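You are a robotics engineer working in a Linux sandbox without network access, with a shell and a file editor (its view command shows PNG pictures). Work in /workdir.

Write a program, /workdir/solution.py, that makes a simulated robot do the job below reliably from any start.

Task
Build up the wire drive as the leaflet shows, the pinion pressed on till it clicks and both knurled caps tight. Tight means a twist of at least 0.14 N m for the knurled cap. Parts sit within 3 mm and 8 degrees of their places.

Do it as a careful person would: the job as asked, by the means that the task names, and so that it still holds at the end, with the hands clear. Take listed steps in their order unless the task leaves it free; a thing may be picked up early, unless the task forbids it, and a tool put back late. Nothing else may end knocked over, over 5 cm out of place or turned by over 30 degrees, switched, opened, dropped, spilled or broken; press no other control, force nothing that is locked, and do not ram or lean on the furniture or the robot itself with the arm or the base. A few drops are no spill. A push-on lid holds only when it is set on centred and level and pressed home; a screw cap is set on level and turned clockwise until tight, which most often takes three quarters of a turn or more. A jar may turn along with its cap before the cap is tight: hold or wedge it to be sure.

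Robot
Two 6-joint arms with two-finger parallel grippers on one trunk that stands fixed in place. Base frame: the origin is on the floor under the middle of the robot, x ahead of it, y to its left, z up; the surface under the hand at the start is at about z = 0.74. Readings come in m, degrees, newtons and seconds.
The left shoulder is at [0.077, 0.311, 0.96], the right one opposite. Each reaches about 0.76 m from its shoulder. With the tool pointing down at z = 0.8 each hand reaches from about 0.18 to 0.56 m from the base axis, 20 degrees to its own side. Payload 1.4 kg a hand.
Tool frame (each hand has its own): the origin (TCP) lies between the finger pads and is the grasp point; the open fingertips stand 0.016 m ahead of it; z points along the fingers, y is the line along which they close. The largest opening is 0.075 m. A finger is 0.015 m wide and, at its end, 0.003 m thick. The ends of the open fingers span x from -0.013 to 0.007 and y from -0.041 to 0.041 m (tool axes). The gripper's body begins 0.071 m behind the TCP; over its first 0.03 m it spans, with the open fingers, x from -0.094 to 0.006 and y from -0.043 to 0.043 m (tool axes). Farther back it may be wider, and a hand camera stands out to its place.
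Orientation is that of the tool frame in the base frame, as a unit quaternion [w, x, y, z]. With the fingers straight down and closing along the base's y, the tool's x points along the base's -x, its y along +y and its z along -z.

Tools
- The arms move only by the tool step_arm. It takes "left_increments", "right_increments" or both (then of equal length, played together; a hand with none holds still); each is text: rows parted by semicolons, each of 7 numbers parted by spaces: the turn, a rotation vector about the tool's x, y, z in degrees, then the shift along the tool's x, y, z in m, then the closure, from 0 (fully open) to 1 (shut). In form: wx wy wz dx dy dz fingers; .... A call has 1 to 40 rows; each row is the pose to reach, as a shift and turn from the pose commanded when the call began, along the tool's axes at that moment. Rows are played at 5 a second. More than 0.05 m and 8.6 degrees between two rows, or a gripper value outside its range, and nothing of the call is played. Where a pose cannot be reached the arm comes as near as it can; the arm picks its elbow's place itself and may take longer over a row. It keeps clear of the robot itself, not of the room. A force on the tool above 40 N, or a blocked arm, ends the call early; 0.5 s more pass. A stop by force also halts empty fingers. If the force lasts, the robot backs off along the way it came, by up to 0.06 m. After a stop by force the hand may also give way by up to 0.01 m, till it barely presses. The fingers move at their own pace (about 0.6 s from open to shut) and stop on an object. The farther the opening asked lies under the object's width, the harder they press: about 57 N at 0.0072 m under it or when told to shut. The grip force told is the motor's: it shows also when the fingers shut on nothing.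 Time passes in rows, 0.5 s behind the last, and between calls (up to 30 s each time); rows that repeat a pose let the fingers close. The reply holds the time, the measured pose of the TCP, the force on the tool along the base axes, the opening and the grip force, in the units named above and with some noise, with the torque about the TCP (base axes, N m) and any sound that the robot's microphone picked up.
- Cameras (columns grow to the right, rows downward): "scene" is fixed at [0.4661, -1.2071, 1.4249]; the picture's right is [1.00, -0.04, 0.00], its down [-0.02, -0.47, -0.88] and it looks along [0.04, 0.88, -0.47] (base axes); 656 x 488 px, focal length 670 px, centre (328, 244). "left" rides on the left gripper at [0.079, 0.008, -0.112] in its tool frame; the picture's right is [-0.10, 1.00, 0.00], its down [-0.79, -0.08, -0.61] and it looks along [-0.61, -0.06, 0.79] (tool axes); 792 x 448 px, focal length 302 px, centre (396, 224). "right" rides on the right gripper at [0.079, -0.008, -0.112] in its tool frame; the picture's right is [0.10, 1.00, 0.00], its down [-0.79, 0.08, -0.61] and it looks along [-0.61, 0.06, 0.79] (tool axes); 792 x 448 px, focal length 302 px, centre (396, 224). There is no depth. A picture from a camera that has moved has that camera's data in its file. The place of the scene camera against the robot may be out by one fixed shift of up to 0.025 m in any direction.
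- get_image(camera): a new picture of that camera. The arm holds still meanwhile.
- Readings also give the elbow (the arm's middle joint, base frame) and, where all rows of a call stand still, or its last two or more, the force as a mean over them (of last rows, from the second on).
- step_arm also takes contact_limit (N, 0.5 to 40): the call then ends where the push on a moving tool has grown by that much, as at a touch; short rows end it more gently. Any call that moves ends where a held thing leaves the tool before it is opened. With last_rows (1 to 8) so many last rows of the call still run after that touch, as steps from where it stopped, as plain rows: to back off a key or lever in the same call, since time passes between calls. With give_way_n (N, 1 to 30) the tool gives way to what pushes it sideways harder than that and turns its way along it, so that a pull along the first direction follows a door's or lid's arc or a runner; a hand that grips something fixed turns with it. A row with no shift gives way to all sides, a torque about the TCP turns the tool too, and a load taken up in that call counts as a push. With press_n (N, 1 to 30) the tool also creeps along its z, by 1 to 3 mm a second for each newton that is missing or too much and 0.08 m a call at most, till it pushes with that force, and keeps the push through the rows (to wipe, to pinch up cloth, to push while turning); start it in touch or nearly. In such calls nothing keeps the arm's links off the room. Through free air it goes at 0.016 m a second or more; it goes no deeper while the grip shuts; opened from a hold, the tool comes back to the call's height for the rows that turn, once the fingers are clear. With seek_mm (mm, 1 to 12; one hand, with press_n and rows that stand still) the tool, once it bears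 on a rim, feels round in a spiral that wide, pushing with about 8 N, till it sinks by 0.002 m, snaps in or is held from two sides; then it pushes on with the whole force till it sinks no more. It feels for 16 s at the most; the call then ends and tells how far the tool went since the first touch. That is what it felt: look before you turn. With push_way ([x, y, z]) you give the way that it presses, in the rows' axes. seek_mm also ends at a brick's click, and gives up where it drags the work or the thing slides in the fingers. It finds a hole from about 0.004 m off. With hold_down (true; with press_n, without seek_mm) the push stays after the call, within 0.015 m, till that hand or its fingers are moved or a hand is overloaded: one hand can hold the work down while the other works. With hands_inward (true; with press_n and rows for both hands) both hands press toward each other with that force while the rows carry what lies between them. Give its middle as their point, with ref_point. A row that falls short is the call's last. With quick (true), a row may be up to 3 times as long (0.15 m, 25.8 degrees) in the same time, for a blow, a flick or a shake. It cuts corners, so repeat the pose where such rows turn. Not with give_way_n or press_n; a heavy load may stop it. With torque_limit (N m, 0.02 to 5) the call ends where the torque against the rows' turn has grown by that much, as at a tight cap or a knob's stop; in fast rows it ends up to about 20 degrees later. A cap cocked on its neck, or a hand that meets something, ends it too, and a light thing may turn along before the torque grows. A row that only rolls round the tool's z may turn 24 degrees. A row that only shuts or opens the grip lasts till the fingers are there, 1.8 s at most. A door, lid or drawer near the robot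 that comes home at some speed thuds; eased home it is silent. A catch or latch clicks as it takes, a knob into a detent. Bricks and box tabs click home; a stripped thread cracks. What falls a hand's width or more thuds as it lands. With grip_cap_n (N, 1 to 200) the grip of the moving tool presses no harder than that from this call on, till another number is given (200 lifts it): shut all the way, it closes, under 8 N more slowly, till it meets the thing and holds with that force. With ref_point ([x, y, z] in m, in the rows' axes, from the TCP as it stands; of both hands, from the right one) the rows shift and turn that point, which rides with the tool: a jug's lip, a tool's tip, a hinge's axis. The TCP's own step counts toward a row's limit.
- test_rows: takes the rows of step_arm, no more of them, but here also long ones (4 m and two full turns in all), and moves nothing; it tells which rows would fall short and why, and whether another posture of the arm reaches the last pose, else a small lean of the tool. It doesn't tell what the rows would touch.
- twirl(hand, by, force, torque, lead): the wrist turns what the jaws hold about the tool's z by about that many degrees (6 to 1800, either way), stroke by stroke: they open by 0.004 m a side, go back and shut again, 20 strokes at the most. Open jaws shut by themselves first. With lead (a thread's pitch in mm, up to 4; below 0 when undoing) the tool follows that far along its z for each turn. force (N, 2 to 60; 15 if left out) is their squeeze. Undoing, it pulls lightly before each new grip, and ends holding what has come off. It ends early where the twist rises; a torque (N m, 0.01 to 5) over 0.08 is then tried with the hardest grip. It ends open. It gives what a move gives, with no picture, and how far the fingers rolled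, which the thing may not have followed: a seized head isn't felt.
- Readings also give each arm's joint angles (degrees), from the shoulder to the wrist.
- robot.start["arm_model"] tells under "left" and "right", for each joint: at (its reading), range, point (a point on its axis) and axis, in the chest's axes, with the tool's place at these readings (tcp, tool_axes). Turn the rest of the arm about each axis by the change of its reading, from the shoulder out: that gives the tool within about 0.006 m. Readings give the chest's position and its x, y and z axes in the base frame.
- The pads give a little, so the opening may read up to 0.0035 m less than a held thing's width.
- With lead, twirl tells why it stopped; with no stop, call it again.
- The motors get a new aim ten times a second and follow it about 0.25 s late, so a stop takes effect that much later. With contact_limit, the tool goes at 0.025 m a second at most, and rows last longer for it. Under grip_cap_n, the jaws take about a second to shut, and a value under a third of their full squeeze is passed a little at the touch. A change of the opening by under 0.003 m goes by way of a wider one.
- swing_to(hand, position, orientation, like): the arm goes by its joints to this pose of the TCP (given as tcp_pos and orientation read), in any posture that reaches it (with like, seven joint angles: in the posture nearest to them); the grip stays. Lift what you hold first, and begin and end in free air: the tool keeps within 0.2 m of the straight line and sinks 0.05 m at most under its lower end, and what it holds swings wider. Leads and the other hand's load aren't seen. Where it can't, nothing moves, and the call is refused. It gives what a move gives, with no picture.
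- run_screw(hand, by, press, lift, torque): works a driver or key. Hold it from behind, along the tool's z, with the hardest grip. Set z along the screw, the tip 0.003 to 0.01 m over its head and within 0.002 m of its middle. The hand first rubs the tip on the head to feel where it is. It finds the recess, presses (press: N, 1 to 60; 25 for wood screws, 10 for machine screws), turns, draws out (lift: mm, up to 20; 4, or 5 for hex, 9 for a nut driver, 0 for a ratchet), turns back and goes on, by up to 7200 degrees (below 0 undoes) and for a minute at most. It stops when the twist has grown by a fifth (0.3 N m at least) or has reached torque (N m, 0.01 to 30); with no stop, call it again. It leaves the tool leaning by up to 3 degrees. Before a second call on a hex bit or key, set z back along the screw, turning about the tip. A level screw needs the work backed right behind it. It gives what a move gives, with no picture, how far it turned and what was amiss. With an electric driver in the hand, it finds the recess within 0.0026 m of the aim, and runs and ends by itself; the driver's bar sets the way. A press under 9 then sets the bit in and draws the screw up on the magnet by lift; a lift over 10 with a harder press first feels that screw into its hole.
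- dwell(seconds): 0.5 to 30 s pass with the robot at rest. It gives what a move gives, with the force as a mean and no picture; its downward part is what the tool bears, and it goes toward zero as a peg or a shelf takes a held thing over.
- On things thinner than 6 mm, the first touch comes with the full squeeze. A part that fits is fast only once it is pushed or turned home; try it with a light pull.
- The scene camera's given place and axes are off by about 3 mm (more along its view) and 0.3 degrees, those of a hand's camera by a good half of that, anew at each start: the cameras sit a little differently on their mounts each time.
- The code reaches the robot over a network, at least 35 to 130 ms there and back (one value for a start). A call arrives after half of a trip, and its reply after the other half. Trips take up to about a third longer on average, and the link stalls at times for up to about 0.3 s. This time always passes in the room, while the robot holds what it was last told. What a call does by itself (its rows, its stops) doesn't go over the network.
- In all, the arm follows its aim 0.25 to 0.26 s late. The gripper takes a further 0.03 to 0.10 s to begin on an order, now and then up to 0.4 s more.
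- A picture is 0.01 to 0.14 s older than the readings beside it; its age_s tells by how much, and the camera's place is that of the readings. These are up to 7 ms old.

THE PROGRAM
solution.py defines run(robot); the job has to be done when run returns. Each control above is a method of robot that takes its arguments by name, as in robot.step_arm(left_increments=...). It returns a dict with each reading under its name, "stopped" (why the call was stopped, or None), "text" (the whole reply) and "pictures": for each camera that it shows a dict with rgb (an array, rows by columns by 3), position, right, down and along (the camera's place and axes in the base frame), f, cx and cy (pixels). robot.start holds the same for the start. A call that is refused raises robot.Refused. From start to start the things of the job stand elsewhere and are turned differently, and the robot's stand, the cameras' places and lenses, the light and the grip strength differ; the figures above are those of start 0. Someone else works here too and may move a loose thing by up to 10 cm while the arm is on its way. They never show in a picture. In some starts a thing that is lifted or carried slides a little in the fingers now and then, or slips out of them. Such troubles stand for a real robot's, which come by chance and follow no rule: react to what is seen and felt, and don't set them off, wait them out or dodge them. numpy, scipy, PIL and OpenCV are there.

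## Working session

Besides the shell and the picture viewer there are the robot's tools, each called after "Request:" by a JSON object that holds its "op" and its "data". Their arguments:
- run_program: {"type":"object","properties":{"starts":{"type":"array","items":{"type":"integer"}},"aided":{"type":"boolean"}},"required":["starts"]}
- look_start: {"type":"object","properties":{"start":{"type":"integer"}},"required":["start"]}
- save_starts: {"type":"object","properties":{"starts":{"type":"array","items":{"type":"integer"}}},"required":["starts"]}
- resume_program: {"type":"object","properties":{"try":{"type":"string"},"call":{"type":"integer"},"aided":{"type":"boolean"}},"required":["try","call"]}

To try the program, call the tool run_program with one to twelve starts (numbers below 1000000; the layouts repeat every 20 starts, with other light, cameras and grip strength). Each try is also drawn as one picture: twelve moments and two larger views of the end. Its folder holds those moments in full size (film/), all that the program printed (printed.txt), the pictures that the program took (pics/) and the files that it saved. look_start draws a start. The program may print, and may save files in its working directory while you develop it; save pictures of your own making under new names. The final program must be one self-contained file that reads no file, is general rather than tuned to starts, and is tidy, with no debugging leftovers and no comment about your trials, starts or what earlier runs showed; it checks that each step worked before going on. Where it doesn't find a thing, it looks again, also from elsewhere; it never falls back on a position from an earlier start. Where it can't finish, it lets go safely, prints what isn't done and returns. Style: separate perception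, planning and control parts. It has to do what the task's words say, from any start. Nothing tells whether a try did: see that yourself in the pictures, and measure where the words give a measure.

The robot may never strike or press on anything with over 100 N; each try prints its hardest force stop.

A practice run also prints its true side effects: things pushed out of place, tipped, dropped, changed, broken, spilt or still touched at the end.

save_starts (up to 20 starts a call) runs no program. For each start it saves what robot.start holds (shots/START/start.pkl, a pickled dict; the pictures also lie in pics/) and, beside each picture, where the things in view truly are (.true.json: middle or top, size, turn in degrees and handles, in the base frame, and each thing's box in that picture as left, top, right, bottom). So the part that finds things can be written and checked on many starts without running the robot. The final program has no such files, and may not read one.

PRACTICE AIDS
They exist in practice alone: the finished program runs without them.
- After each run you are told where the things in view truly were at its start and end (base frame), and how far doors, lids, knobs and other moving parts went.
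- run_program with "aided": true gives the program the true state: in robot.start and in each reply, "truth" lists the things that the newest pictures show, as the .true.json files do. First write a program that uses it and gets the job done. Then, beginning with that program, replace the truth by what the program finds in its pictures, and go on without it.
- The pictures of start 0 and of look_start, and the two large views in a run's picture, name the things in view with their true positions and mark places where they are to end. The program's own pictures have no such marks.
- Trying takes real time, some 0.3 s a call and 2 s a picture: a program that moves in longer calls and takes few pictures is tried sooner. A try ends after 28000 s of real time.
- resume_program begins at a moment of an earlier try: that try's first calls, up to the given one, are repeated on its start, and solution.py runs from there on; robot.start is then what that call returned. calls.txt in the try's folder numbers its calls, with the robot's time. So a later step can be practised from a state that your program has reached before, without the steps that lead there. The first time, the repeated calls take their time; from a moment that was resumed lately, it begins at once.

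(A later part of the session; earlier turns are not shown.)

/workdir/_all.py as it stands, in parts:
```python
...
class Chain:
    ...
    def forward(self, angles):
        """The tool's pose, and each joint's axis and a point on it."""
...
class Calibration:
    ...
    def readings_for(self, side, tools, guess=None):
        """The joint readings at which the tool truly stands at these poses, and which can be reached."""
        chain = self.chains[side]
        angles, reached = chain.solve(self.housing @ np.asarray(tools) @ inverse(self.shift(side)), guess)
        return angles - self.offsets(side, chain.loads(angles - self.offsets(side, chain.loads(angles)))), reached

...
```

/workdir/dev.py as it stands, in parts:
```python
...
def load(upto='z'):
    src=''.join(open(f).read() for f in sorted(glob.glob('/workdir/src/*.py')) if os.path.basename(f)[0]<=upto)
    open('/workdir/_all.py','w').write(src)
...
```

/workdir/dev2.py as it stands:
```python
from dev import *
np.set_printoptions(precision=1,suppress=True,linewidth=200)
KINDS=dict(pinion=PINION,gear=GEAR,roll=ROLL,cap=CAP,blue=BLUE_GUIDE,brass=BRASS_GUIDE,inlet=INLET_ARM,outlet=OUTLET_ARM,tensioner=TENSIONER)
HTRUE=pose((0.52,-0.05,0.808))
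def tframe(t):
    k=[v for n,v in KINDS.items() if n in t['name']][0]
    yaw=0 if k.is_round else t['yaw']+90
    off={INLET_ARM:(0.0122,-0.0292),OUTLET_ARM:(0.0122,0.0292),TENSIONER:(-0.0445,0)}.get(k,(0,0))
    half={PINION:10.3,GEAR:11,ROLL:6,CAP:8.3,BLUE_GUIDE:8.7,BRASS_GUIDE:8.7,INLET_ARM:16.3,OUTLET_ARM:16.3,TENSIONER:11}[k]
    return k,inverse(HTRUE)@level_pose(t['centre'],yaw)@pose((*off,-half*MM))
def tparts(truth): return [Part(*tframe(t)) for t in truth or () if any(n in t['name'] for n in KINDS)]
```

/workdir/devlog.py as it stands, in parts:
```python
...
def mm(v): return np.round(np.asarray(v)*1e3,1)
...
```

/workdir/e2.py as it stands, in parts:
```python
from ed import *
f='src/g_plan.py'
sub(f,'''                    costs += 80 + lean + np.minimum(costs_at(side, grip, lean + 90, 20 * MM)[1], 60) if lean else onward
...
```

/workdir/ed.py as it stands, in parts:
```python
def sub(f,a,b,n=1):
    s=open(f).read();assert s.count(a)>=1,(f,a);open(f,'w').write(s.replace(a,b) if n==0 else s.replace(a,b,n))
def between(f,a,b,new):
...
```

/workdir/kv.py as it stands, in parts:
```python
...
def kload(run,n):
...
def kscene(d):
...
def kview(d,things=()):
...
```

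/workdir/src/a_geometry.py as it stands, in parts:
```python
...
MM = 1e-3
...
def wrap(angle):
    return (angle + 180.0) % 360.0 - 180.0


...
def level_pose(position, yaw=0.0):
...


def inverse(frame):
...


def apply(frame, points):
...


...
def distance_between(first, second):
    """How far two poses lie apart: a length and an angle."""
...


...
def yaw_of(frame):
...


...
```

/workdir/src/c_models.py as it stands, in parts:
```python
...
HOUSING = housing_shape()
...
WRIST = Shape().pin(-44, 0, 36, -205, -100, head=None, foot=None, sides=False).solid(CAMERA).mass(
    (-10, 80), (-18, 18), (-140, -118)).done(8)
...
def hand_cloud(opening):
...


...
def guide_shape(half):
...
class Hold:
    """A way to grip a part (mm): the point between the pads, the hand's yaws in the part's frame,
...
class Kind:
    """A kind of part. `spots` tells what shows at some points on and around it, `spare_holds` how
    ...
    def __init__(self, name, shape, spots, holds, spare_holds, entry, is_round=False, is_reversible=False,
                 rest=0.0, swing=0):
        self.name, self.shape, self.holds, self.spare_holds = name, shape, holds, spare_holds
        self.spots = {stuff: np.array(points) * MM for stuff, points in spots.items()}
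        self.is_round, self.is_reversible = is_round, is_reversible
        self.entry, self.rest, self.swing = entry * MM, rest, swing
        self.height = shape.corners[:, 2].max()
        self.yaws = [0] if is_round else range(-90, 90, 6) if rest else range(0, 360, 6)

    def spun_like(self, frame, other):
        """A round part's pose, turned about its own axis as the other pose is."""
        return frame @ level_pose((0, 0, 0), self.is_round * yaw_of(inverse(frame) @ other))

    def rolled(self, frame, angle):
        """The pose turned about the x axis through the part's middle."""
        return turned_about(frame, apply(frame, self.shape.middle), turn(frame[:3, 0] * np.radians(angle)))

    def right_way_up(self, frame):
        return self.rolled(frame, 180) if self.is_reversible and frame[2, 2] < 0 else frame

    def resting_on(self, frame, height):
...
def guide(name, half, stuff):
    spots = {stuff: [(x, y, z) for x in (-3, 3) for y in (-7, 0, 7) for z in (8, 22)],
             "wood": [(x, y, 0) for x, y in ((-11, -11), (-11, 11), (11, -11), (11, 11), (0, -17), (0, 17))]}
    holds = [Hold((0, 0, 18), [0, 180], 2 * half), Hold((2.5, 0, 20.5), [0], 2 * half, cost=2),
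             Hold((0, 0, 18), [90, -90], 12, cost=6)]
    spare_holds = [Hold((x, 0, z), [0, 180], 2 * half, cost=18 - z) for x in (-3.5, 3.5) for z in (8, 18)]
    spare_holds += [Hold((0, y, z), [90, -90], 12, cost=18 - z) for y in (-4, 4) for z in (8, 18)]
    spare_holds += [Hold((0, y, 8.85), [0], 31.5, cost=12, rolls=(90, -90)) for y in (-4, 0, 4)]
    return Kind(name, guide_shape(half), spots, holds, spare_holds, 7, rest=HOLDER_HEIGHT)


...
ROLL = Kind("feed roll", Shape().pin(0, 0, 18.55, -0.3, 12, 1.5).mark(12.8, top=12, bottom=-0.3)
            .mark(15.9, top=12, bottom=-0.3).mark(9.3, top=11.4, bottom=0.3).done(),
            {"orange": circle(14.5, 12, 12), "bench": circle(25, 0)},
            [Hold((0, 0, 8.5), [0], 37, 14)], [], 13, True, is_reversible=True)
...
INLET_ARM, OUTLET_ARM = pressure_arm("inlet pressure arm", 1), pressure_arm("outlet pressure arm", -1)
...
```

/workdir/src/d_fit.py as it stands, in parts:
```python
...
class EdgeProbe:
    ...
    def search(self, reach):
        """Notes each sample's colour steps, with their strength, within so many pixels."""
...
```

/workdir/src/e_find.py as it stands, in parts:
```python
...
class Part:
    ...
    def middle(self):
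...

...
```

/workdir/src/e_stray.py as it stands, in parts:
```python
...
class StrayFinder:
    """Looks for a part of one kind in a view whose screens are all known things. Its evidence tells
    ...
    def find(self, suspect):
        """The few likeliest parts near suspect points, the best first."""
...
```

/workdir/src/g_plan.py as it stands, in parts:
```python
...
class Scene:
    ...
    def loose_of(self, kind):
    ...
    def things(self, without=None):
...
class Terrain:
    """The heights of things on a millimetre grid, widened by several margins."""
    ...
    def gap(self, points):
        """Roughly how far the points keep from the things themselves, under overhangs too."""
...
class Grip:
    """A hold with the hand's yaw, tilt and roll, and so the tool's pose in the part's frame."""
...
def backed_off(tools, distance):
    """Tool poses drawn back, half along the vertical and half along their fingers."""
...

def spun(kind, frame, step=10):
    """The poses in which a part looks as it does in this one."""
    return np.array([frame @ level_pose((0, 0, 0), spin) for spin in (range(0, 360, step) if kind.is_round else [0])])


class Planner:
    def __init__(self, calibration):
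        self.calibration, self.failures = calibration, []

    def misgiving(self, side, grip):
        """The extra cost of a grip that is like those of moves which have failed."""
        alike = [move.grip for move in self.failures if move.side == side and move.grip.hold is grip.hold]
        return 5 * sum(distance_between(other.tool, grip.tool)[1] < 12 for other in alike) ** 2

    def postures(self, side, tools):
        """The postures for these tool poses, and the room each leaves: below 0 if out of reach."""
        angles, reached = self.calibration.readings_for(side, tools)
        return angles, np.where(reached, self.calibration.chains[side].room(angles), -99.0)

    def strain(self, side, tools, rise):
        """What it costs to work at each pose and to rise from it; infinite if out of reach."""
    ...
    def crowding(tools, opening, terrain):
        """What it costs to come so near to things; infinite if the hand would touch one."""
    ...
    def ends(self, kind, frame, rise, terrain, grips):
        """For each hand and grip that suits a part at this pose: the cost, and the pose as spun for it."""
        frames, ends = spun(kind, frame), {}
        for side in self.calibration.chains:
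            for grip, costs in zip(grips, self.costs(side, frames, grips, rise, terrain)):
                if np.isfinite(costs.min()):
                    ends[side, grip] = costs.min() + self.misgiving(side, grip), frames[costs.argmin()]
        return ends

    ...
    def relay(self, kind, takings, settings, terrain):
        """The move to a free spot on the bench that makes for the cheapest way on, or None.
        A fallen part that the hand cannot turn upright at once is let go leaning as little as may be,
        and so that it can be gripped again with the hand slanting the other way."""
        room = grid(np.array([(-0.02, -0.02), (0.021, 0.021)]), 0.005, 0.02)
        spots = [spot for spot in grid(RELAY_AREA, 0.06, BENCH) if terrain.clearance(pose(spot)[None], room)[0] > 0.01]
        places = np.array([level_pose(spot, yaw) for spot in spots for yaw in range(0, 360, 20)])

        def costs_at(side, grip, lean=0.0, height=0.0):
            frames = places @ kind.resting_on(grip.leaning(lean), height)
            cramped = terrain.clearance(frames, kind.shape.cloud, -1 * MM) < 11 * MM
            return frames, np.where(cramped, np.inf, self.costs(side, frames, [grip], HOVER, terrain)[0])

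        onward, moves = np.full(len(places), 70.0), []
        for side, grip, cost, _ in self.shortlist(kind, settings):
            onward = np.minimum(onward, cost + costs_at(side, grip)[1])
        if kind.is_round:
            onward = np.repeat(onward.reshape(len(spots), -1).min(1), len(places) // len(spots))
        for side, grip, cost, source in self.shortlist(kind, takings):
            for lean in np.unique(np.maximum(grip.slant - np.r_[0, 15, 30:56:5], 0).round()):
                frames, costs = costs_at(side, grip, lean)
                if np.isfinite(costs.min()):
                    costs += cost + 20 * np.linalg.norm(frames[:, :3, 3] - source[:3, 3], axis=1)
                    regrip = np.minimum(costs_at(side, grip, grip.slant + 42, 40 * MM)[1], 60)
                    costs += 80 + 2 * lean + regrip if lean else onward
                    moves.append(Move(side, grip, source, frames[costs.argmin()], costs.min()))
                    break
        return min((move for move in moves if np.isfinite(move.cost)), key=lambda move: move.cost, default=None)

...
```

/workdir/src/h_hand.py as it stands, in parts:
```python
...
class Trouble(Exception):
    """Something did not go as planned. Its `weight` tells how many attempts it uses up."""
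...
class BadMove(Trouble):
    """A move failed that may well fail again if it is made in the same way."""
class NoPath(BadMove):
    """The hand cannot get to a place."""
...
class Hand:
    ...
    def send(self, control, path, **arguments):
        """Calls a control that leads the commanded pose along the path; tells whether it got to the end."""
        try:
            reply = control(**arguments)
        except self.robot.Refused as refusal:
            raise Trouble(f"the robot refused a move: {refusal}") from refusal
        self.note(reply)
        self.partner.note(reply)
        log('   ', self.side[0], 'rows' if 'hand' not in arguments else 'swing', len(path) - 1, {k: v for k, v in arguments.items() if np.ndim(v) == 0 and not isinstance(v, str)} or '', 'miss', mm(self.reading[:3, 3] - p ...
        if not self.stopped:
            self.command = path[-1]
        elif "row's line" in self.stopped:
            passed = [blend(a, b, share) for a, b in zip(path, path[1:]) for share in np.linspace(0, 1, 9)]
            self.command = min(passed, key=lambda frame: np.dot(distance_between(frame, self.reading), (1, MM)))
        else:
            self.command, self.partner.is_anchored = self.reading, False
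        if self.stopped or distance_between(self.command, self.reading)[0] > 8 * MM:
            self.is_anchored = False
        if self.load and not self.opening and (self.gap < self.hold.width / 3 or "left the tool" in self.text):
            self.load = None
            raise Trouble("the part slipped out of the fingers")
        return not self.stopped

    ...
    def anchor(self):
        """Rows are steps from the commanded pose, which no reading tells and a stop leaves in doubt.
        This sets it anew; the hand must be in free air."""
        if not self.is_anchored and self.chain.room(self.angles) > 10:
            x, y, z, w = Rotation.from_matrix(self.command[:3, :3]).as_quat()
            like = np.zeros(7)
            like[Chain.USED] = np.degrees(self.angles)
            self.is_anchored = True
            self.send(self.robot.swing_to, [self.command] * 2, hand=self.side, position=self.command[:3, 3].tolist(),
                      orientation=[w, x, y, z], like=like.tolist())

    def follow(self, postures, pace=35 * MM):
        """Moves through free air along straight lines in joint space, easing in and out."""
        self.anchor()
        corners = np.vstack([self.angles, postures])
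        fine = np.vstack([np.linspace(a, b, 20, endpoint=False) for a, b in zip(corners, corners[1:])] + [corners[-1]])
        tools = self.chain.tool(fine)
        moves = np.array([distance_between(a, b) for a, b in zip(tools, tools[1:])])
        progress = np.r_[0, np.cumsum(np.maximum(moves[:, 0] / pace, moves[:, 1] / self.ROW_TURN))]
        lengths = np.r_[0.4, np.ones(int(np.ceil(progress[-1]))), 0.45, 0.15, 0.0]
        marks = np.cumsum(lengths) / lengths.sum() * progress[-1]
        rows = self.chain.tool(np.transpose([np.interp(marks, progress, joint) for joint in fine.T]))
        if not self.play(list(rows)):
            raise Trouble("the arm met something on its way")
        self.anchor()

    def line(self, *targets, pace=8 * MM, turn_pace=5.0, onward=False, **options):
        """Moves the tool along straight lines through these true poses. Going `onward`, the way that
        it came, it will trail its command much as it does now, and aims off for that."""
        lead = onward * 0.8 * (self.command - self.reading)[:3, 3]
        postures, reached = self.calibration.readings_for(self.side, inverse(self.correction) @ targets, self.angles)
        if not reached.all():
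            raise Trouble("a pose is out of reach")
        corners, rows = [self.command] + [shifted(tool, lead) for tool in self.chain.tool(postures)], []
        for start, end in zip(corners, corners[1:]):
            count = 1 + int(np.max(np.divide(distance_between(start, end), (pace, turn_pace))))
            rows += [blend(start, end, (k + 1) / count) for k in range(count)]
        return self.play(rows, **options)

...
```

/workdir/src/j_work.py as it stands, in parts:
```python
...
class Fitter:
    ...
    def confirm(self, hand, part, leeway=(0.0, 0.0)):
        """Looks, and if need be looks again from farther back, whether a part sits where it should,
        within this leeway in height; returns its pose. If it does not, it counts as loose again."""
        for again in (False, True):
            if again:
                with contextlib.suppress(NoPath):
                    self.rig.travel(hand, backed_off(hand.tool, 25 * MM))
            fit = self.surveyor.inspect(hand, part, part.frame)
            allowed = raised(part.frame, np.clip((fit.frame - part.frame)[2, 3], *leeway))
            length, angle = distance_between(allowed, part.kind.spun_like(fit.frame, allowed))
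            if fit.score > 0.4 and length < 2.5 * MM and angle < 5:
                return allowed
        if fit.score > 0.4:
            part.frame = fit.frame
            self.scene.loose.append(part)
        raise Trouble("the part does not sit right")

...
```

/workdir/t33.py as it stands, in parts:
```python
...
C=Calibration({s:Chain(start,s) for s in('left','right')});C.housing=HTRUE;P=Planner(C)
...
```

View /workdir/runs/039_start48/film.png

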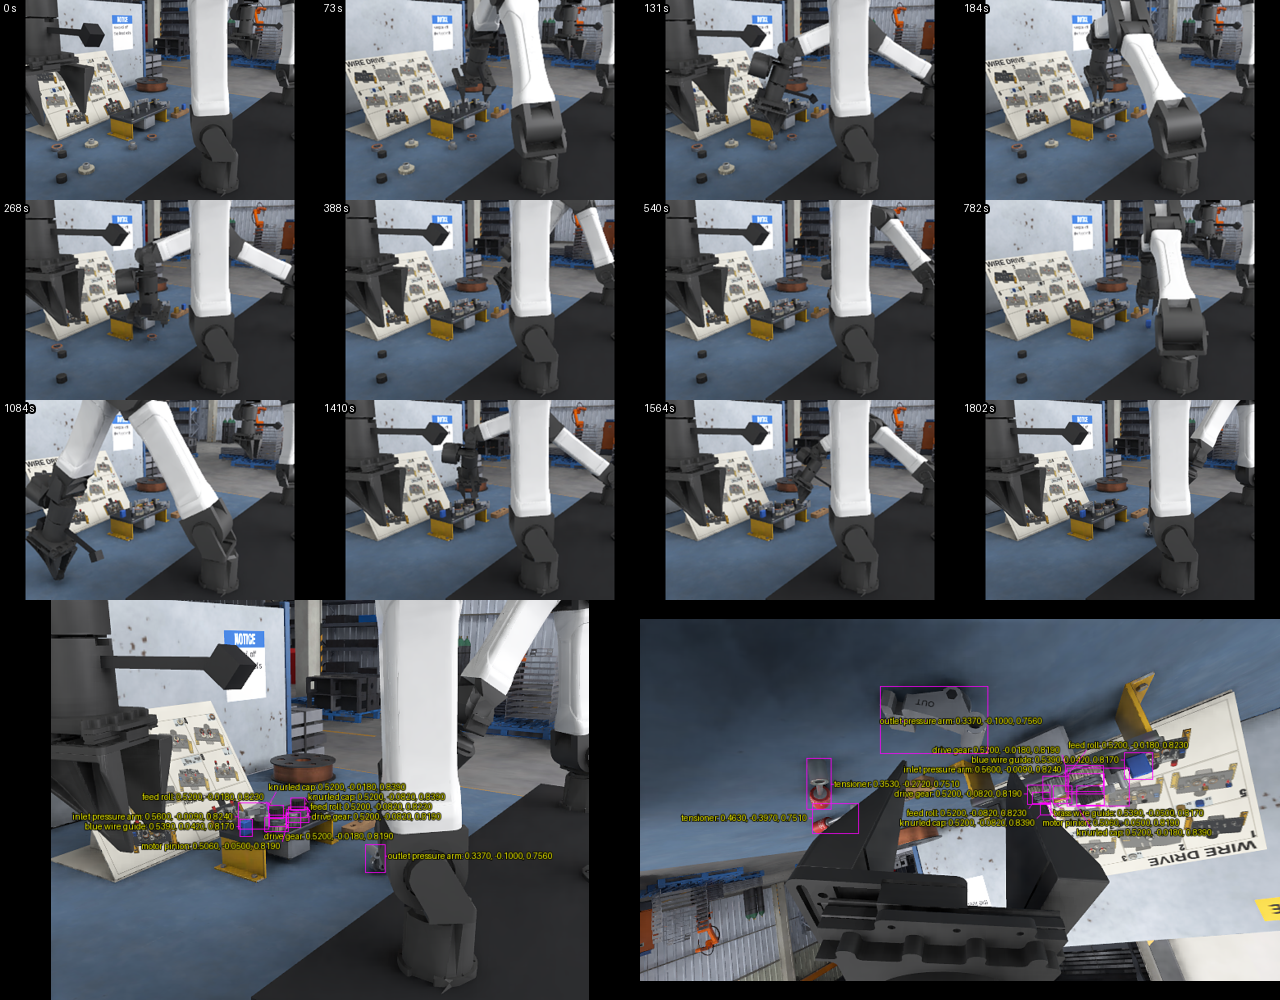

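```bash
cd /workdir && cat > t36.py <<'EOF'
from t33 import *
import re
ch=C.chains
def pts(side,angles):
    T,ax,p=ch[side].forward(angles);return T,p
# failing pose
d=kload('039_start48',sorted(int(os.path.basename(f)[1:-4]) for f in glob.glob('runs/039_start48/k*.pkl'))[-1]);C.__dict__.update(d['cal'])
S=kscene(d);print([(p.kind.name,mm(p.middle)) for p in S.loose])
p=S.loose_of(OUTLET_ARM)[0];v=kview(d,S.things(p))
F=StrayFinder(v,OUTLET_ARM).find(lambda q:np.linalg.norm(q-p.middle,axis=1)<0.07)[0].frame
g=Grip(OUTLET_ARM.holds[0],0,-45);tool=backed_off(F@g.tool,0.045);a=P.postures('right',[tool])[0][0];T,pp=pts('right',a)
print(np.degrees(a),mm(T[:3,3]),mm(pp),T[:3,2]);cl=apply(T,hand_cloud(0.06));print('cloud minx',mm(cl[cl[:,0].argmin()]),'min r',np.linalg.norm(cl[:,:2],axis=1).min())
rows=[]
for f in glob.glob('runs/03[4-9]*/k*.pkl'):
    d=pickle.load(open(f,'rb'));T,pp=pts(d['side'],d['angles']);cl=apply(T,WRIST.cloud);rows.append((np.linalg.norm(pp[3:,:2],axis=1).min(),np.linalg.norm(cl[:,:2],axis=1).min(),*pp[4],np.degrees(d['angles'][0]),np.degrees(d['angles'][2])))
rows=np.array(rows);np.set_printoptions(precision=3);print(rows[np.argsort(rows[:,0])[:12]]);print(len(rows))
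d=kload('039_start48',36);S=kscene(d);p=[q for q in S.loose_of(ROLL) if abs(q.middle[0]+0.087)<0.01][0];Tn=Terrain(S.things(p))
for spin in (50,60,70):
    tool=level_pose(p.frame[:3,3],spin)@Grip(ROLL.holds[0],0,20).tool
    for op in (0.042,0.051):
        c=apply(tool,hand_cloud(op));print(spin,op,HOUSING.gap(c),P.crowding(tool[None],op,Tn))
EOF
export OMP_NUM_THREADS=1 OPENBLAS_NUM_THREADS=1; ulimit -v 2500000; timeout 500 python t36.py
```

```text
[('tensioner', array([-167.7, -227. ,  -57.3])), ('tensioner', array([ -58. , -348.1,  -57.3])), ('outlet pressure arm', array([-183.6,  -48.6,  -51.2]))]
[ 57.8   9.5 148.9  -6.3 136.   87.7] [301.2 -84.1 818.1] [[  60.  -300.   919.1]
 [  70.7 -283.1  960. ]
 [  94.  -246.1 1220.4]
 [ 171.7 -122.7 1014.6]
 [ 208.7  -64.   967.6]
 [ 217.7  -97.4  927.4]] [ 0.8 -0.1 -0.6]
cloud minx [ 138.1 -102.3  947.4] min r 0.15015537243770755
[[  0.312   0.23    0.319  -0.135   1.     32.572 140.063]
 [  0.314   0.203   0.331   0.133   0.991  57.931  74.488]
 [  0.316   0.235   0.326  -0.133   0.979  32.21  140.154]
 [  0.317   0.206   0.333   0.138   0.972  58.043  73.949]
 [  0.319   0.254   0.363   0.09    1.04   52.113  85.957]
 [  0.32    0.208   0.336   0.14    0.95   57.946  74.039]
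 [  0.322   0.242   0.332  -0.135   0.958  31.156 140.472]
 [  0.323   0.286   0.347  -0.032   0.988  43.063 109.453]
 [  0.325   0.265   0.336   0.015   0.857  48.821  95.778]
 [  0.327   0.243   0.37    0.049   0.984  48.358  96.118]
 [  0.327   0.3     0.288  -0.224   0.949  18.344 162.736]
 [  0.33    0.296   0.382  -0.07    1.003  48.969  93.455]]
4508
50 0.042 0.0008596041701046525 [inf]
50 0.051 -0.0006091205438324004 [inf]
60 0.042 0.005414066418200511 [6.]
60 0.051 0.003967878416247017 [9.]
70 0.042 0.007586440814439606 [0.]
70 0.051 0.005262376062696084 [6.]
```

```bash
cd /workdir && cat > e1.py <<'EOF'
from ed import *
# symmetry of the guides
sub('src/c_models.py','''        self.yaws = [0] if is_round else range(-90, 90, 6) if rest else range(0, 360, 6)

    def spun_like(self, frame, other):
        """A round part's pose, turned about its own axis as the other pose is."""
        return frame @ level_pose((0, 0, 0), self.is_round * yaw_of(inverse(frame) @ other))
''','''        self.yaws = [0] if is_round else range(-90, 90, 6) if rest else range(0, 360, 6)
        self.spins = range(0, 360, 10 if is_round else 180 if rest else 360)

    def spun(self, frame):
        """The poses in which the part looks as it does in this one."""
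        return np.array([frame @ level_pose((0, 0, 0), spin) for spin in self.spins])

    def spun_like(self, frame, other):
        """Of the poses in which the part looks as it does in this one, the nearest to the other."""
        wanted = yaw_of(inverse(frame) @ other)
        spin = wanted if self.is_round else min(self.spins, key=lambda spin: abs(wrap(spin - wanted)))
        return frame @ level_pose((0, 0, 0), spin)
''')
between('src/c_models.py','    holds = [Hold((0, 0, 18), [0, 180], 2 * half)','    return Kind(name, guide_shape(half)','''    holds = [Hold((0, 0, 18), [0], 2 * half), Hold((2.5, 0, 20.5), [0], 2 * half, cost=2),
             Hold((0, 0, 18), [90], 12, cost=6)]
    spare_holds = [Hold((x, 0, z), [0], 2 * half, cost=18 - z) for x in (-3.5, 3.5) for z in (8, 18)]
    spare_holds += [Hold((0, y, z), [90], 12, cost=18 - z) for y in (-4, 4) for z in (8, 18)]
    spare_holds += [Hold((0, y, 8.85), [0], 31.5, cost=12, rolls=(90, -90)) for y in (0, 4)]
''')
between('src/g_plan.py','def spun(kind, frame, step=10):','class Planner:','')
sub('src/g_plan.py','frames, ends = spun(kind, frame), {}','frames, ends = kind.spun(frame), {}')
sub('src/g_plan.py','''        places = np.array([level_pose(spot, yaw) for spot in spots for yaw in range(0, 360, 20)])
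''','''        yaws = range(0, 360, 20)
        places = np.array([level_pose(spot, yaw) for spot in spots for yaw in yaws])
''')
sub('src/g_plan.py','''        if kind.is_round:
            onward = np.repeat(onward.reshape(len(spots), -1).min(1), len(places) // len(spots))
''','''        alike = onward.reshape(len(spots), min(len(kind.spins), len(yaws)), -1)
        onward = np.broadcast_to(alike.min(1, keepdims=True), alike.shape).ravel()
''')
# the trunk
sub('src/g_plan.py','''        angles, reached = self.calibration.readings_for(side, tools)
        return''','''        angles, reached = self.calibration.readings_for(side, tools)
        hindmost = (self.calibration.housing @ tools @ self.HINDMOST.T)[:, :2]
        reached &= np.linalg.norm(hindmost, axis=1).min(1) > self.TRUNK_RADIUS
        return''')
sub('src/g_plan.py','''class Planner:
''','''class Planner:
    # The hand's camera and wrist in the tool's frame, and how far they must keep from the robot's axis.
    HINDMOST, TRUNK_RADIUS = np.array([(0.086, 0, -0.121, 1), (-0.044, 0, -0.205, 1)]), 0.21

''')
# refusals
sub('src/h_hand.py','''            raise Trouble(f"the robot refused a move: {refusal}") from refusal
''','''            self.command, self.is_anchored = self.reading, False
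            raise NoPath(f"the robot refused a move: {refusal}") from refusal
''')
sub('src/h_hand.py','''            self.send(self.robot.swing_to, [self.command] * 2, hand=self.side, position=self.command[:3, 3].tolist(),
                      orientation=[w, x, y, z], like=like.tolist())
''','''            with contextlib.suppress(NoPath):
                self.send(self.robot.swing_to, [self.command] * 2, hand=self.side, like=like.tolist(),
                          position=self.command[:3, 3].tolist(), orientation=[w, x, y, z])
''')
sub('src/h_hand.py','''            raise Trouble("the arm met something on its way")
        self.anchor()
''','''            raise BadMove("the arm met something on its way")
        self.anchor()
        if distance_between(rows[-1], self.reading)[0] > 14 * MM:
            self.command = self.reading
            raise NoPath("the arm fell short of its aim")
''')
sub('src/h_hand.py','raise Trouble("a pose is out of reach")','raise BadMove("a pose is out of reach")')
EOF
PYTHONPATH=. python e1.py; grep -n "spun(" src/*.py; grep -hE "^    [lr] (rows [0-9]+  miss|swing)" runs/03[4-9]*/log.txt | python -c "
import sys,re,numpy as np
v=[]
for l in sys.stdin:
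    m=re.search(r'(rows (\d+)|swing).*miss \[([^\]]*)\]',l)
    if m and (not m.group(2) or int(m.group(2))>=5): v.append(np.linalg.norm([float(x) for x in m.group(3).split()]))
v=np.sort(v);print(len(v),v[-25:].round(1))"; n=$(grep -n "EXAMINE outlet pressure arm \[-127" runs/039_start44/log.txt | cut -d: -f1); sed -n "$((n-32)),${n}p" runs/039_start44/log.txt | cut -c1-200
```

```text
src/c_models.py:147:    def spun(self, frame):
src/g_plan.py:224:        frames, ends = kind.spun(frame), {}
4017 [ 12.7  12.9  14.5  14.7  14.9  15.1  15.2  15.4  15.6  15.6  15.8  16.4
  16.9  41.6  44.7  52.9  53.6  71.2  71.4  80.9  98.6 105.9 108.5 154.5
 185.8]
  locate 0.70 181 [1.8 -1.4 -0.2|0.4 -0.1 0.4] TRUE [-11.   23.9 -33.1] yaw 117 tilt 180
    r rows 3  miss [-1.7  0.3 -1.1] F [-0.9  0.5  0.1] T [0. 0. 2.] gap 24.9 
  housing 0.67 232 [-0.5 0.3 0.0|0.1 0.2 0.0]
  pic 162 call 584 t=1614 cpu=677
  locate 0.72 165 [-1.1 0.6 -0.0|0.1 0.2 -0.3] TRUE [ -9.9  23.3 -33.3] yaw 117 tilt 180
    r rows 6 {'contact_limit': 15} miss [-1.1  0.9  0.2] F [-0.7 -0.1  1.3] T [4. 4. 2.] gap 24.9 
  at grip [0.6 0.6 0.9|0.1 0.2 0.4]
    r rows 1 {'grip_cap_n': 200} miss [-0.5  0.3  0.3] F [-4.9 -0.2  6.1] T [-3.  3.  9.] gap 16.1 
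  housing 0.67 212 [0.2 -0.3 -0.8|-0.0 0.2 -0.0]
  pic 163 call 587 t=1617 cpu=677
  held 118 0.77 [0.1 -0.0 -0.9|0.3 0.2 -0.3] 0.78  TRUE [-10.1  24.  -32.9] yaw 116 tilt 180
    r rows 3 {'contact_limit': 25} miss [-2.3 -0.  -2.2] F [ 0.4  0.  -2.8] T [-1.  2. -2.] gap 16.1 
    r rows 26  miss [-0.5 -1.3 -3.4] F [-1.6  0.7  0.1] T [-2.  0.  1.] gap 16.1 
  housing 0.96 40 [1.3 -0.5 -0.2|0.1 0.5 -0.3]
  pic 164 call 590 t=1626 cpu=679
  held 119 0.72 [-0.1 0.4 -0.0|-0.0 0.1 0.0] 0.73  0.73  TRUE [  0.9  -1.6 -41.5] yaw 179 tilt 73
    r rows 6 {'contact_limit': 12} miss [-0.1  0.4  5.5] F [-1.2  0.2  2.9] T [ 0.  2. -1.] gap 16.1 
    r rows 2  miss [-0.2  0.1  0.5] F [ 0.   0.8 -0.7] T [-2.  5.  0.] gap 16.1 
    r rows 1  miss [ 0.9 -0.4  0.9] F [-1.3  1.   1.2] T [-1.  3. -1.] gap 23.9 
    r rows 7  miss [ 1.3  0.7 -1.3] F [ 1.  -0.3 -1. ] T [-1.  2. -2.] gap 23.9 
    r rows 19  miss [-0.9  1.5 -0.2] F [1.8 0.3 0.8] T [1. 1. 2.] gap 75.0 
  housing 0.79 453 [-1.2 0.6 -0.4|-0.1 0.1 0.2]
  pic 165 call 596 t=1638 cpu=681
    r rows 7  miss [-2.  -0.2  0.8] F [-1.7  0.1  0.3] T [ 0. -1.  2.] gap 75.0 
  housing 0.78 504 [-1.0 0.2 -0.6|-0.1 0.1 0.1]
  pic 166 call 598 t=1652 cpu=693
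    r rows 15  miss [ 0.9 -1.1 -0.4] F [ 2.5 -0.5 -1.1] T [-2. -4.  1.] gap 75.0 
  housing 0.00 0 [0.0 0.0 0.0|0.0 0.0 0.0]
  pic 167 call 600 t=1656 cpu=694
    r rows 26  miss [0.1 0.9 0.4] F [-1.   0.   0.5] T [ 1. -5.  0.] gap 75.0 
  housing 0.00 0 [0.0 0.0 0.0|0.0 0.0 0.0]
  pic 168 call 602 t=1663 cpu=694
EXAMINE outlet pressure arm [-127.  -230.8  -35.1] 3 [-45, 1] [-134.7 -237.6  -32.5] lean 88.9 TRUE [ 6.7 -1.4  1.5] tilt 90 call 602 t=1663 cpu=725
```

```bash
cd /workdir && grep -E "^    [lr] (rows [0-9]+  miss|swing)" runs/03[4-9]*/log.txt | python -c "
import sys,re,numpy as np
for l in sys.stdin:
    m=re.search(r'(rows (\d+)|swing).*miss \[([^\]]*)\]',l)
    if m and (not m.group(2) or int(m.group(2))>=5) and np.linalg.norm([float(x) for x in m.group(3).split()])>9: print(l[:200].rstrip())
" | head -50; export OMP_NUM_THREADS=1 OPENBLAS_NUM_THREADS=1; python kv.py 039_start44 165 166 167 168 -c-128,-239,-31; cat t32.py
```

```text
runs/034_start1/log.txt:    l rows 16  miss [38.3 87.5 24.4] F [ 4.9 -2.7  0.7] T [ 3.  4. -4.] gap 0.1 stopped in row 9 (left hand): the held thing left the tool; the commanded pose is now the measur
runs/034_start14/log.txt:    r rows 12  miss [-21.6  29.2  26. ] F [1.4 0.7 0.3] T [-4.  0.  2.] gap 0.0 stopped in row 9 (right hand): the held thing left the tool; the commanded pose is now the meas
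runs/034_start15/log.txt:    r rows 12  miss [ 26.  -46.6   5.3] F [-3.5 -1.4 -1.1] T [-4.  1.  1.] gap 0.0 stopped in row 9 (right hand): the held thing left the tool; the commanded pose is now the m
runs/034_start16/log.txt:    l rows 16  miss [ 6.7 25.1 66.5] F [ 3.3 -2.3  0.3] T [ 2.  2. -1.] gap 0.1 stopped in row 12 (left hand): the held thing left the tool; the commanded pose is now the meas
runs/034_start6/log.txt:    l rows 14  miss [ 3.5 75.5 28.8] F [ 3.4 -2.6  1.2] T [0. 4. 2.] gap 0.0 stopped in row 10 (left hand): the held thing left the tool; the commanded pose is now the measured
runs/034_start7/log.txt:    l rows 15  miss [-1.4 22.6 34.9] F [ 2.9 -1.8  0.5] T [1. 0. 3.] gap 0.2 stopped in row 13 (left hand): the held thing left the tool; the commanded pose is now the measured
runs/034_start7/log.txt:    l rows 17  miss [ 67.3 172.6 -14. ] F [ 2.5 -1.2 -0.6] T [ 6.  0. -1.] gap 0.1 stopped in row 9 (left hand): the held thing left the tool; the commanded pose is now the mea
runs/036_start15/log.txt:    r rows 21  miss [  37.5 -149.2   13.8] F [2.  1.3 1. ] T [-3.  5.  3.] gap 0.0 stopped in row 13 (right hand): the held thing left the tool; the commanded pose is now the
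runs/037_start42/log.txt:    l rows 12  miss [18.4 67.3 14.2] F [ 1.7 -1.1 -0.1] T [2. 2. 0.] gap 0.0 stopped in row 8 (left hand): the held thing left the tool; the commanded pose is now the measured
runs/038_start44/log.txt:    l rows 19  miss [ 40.6 -33.3   6.8] F [-2.4  0.8  0.1] T [ 2.  0. -1.] gap 0.0 stopped in row 8 (left hand): the held thing left the tool; the commanded pose is now the me
runs/038_start47/log.txt:    l rows 16  miss [-54.9 -89.7  12.6] F [ 0.4 -0.8  0.2] T [0. 3. 2.] gap 0.0 heard: thud ## stopped in row 11 (left hand): the held thing left the tool; the commanded pose
runs/039_start44/log.txt:    r rows 28  miss [-25.5 -10.9 104.9] F [ 0.9  0.7 -0.1] T [-2.  3.  3.] gap 0.2 stopped in row 23 (right hand): the held thing left the tool; the commanded pose is now the
runs/039_start44/log.txt:    r rows 7  miss [  0.7  -5.5 -14. ] F [-0.6 -0.1 -0.2] T [ 0.  2. -1.] gap 7.9 right hand out of reach, approached as far as the arm can: row 5 (row 5: joint 4 at its end (
runs/039_start44/log.txt:    r rows 16  miss [ -0.5  -7.1 -13.1] F [1.2 0.3 0.9] T [1. 0. 0.] gap 75.0
runs/039_start44/log.txt:    r rows 10  miss [  5.4 -14.3   3.2] F [ 2.3  1.  -1.1] T [-1.  0. -3.] gap 18.4
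runs/039_start44/log.txt:    r rows 23  miss [ 9.9 -0.3  7.9] F [-0.5 -0.1  5.6] T [18. -9.  2.] gap 4.4
runs/039_start44/log.txt:    r swing 1  miss [9.9 0.5 8.2] F [-2.1  0.   4.5] T [ 18. -10.   7.] gap 4.4
runs/039_start44/log.txt:    r rows 6  miss [14.7  2.2  4.6] F [-0.3 -0.3  0.8] T [-1.  6.  3.] gap 4.4
runs/039_start44/log.txt:    r rows 7  miss [15.5  1.6  6.6] F [ 0.5 -0.6 -0.2] T [-1. -6.  7.] gap 18.6
runs/039_start48/log.txt:    r rows 12  miss [ 8.9  1.1 11.6] F [0.2 0.8 0.1] T [-2.  7.  5.] gap 63.5 right hand out of reach, approached as far as the arm can: row 8 (row 8: the arm would meet the r
runs/039_start48/log.txt:    r rows 6  miss [ 9.3  1.3 13.5] F [ 0.5  1.6 -0.4] T [-1. -1. -2.] gap 63.5
runs/039_start48/log.txt:    r rows 6  miss [ 9.3  1.3 12.2] F [1.1 0.9 0.3] T [-2.  0.  1.] gap 63.5
runs/039_start48/log.txt:    r rows 6  miss [ 8.6  0.9 12.5] F [ 1.6  0.2 -0.6] T [-1.  0.  6.] gap 63.5
runs/039_start48/log.txt:    r rows 6  miss [ 9.4  1.1 12.6] F [0.2 0.2 0.3] T [-3.  1.  1.] gap 63.5
runs/039_start48/log.txt:    r rows 6  miss [ 9.   0.4 11.4] F [1.  2.5 0.2] T [0. 2. 2.] gap 63.5
from t29 import *
part=int(sys.argv[1])
for i in [i for i in range(part,66,2) if len(sys.argv)<3 or any(a in D[i]['name'] or a==str(i) for a in sys.argv[2:])]:
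    vs=[(c[-1],c[-2]) for c in cases({i})]
    if not vs: continue
    e=D[i];kind=KN[e['name']];t0=time.time();vs=[v for _,v in sorted(vs,key=lambda x:x[0])][:3]
    F=[StrayFinder(v,kind) for v in vs];near=lambda p:np.linalg.norm(p-e['at'],axis=1)<0.04+kind.shape.size
    gs=[p.frame for f in F[:2] for p in f.find(near)]
    if not gs: print(i,e['name'],'none');continue
    R=sorted((joint_fit(F,g) for g in gs),key=lambda r:-r[1]);f,m=R[0]
    alt=[r[1] for r in R if not Part(kind,r[0]).is_like(Part(kind,f))]
    ang=max(np.degrees(np.arccos(np.clip(unit(a.camera[:3,3]-e['at'])@unit(b.camera[:3,3]-e['at']),-1,1))) for a in vs for b in vs)
    low=apply(f,kind.shape.corners)[:,2].min()
    print(i,e['name'],len(vs),'ang%.0f'%ang,'tilt',e['tilt'],'%.1f'%lean_of(f),mm(apply(f,kind.shape.middle)-e['at']),'low %.1f'%((low-BENCH*(low<-0.03))*1e3),'m %.0f'%m,'alt %.0f'%max(alt,default=0),'t%.0f'%(time.time()-t0),'' if right(e,kind,f) else 'WRONG',flush=True)
```

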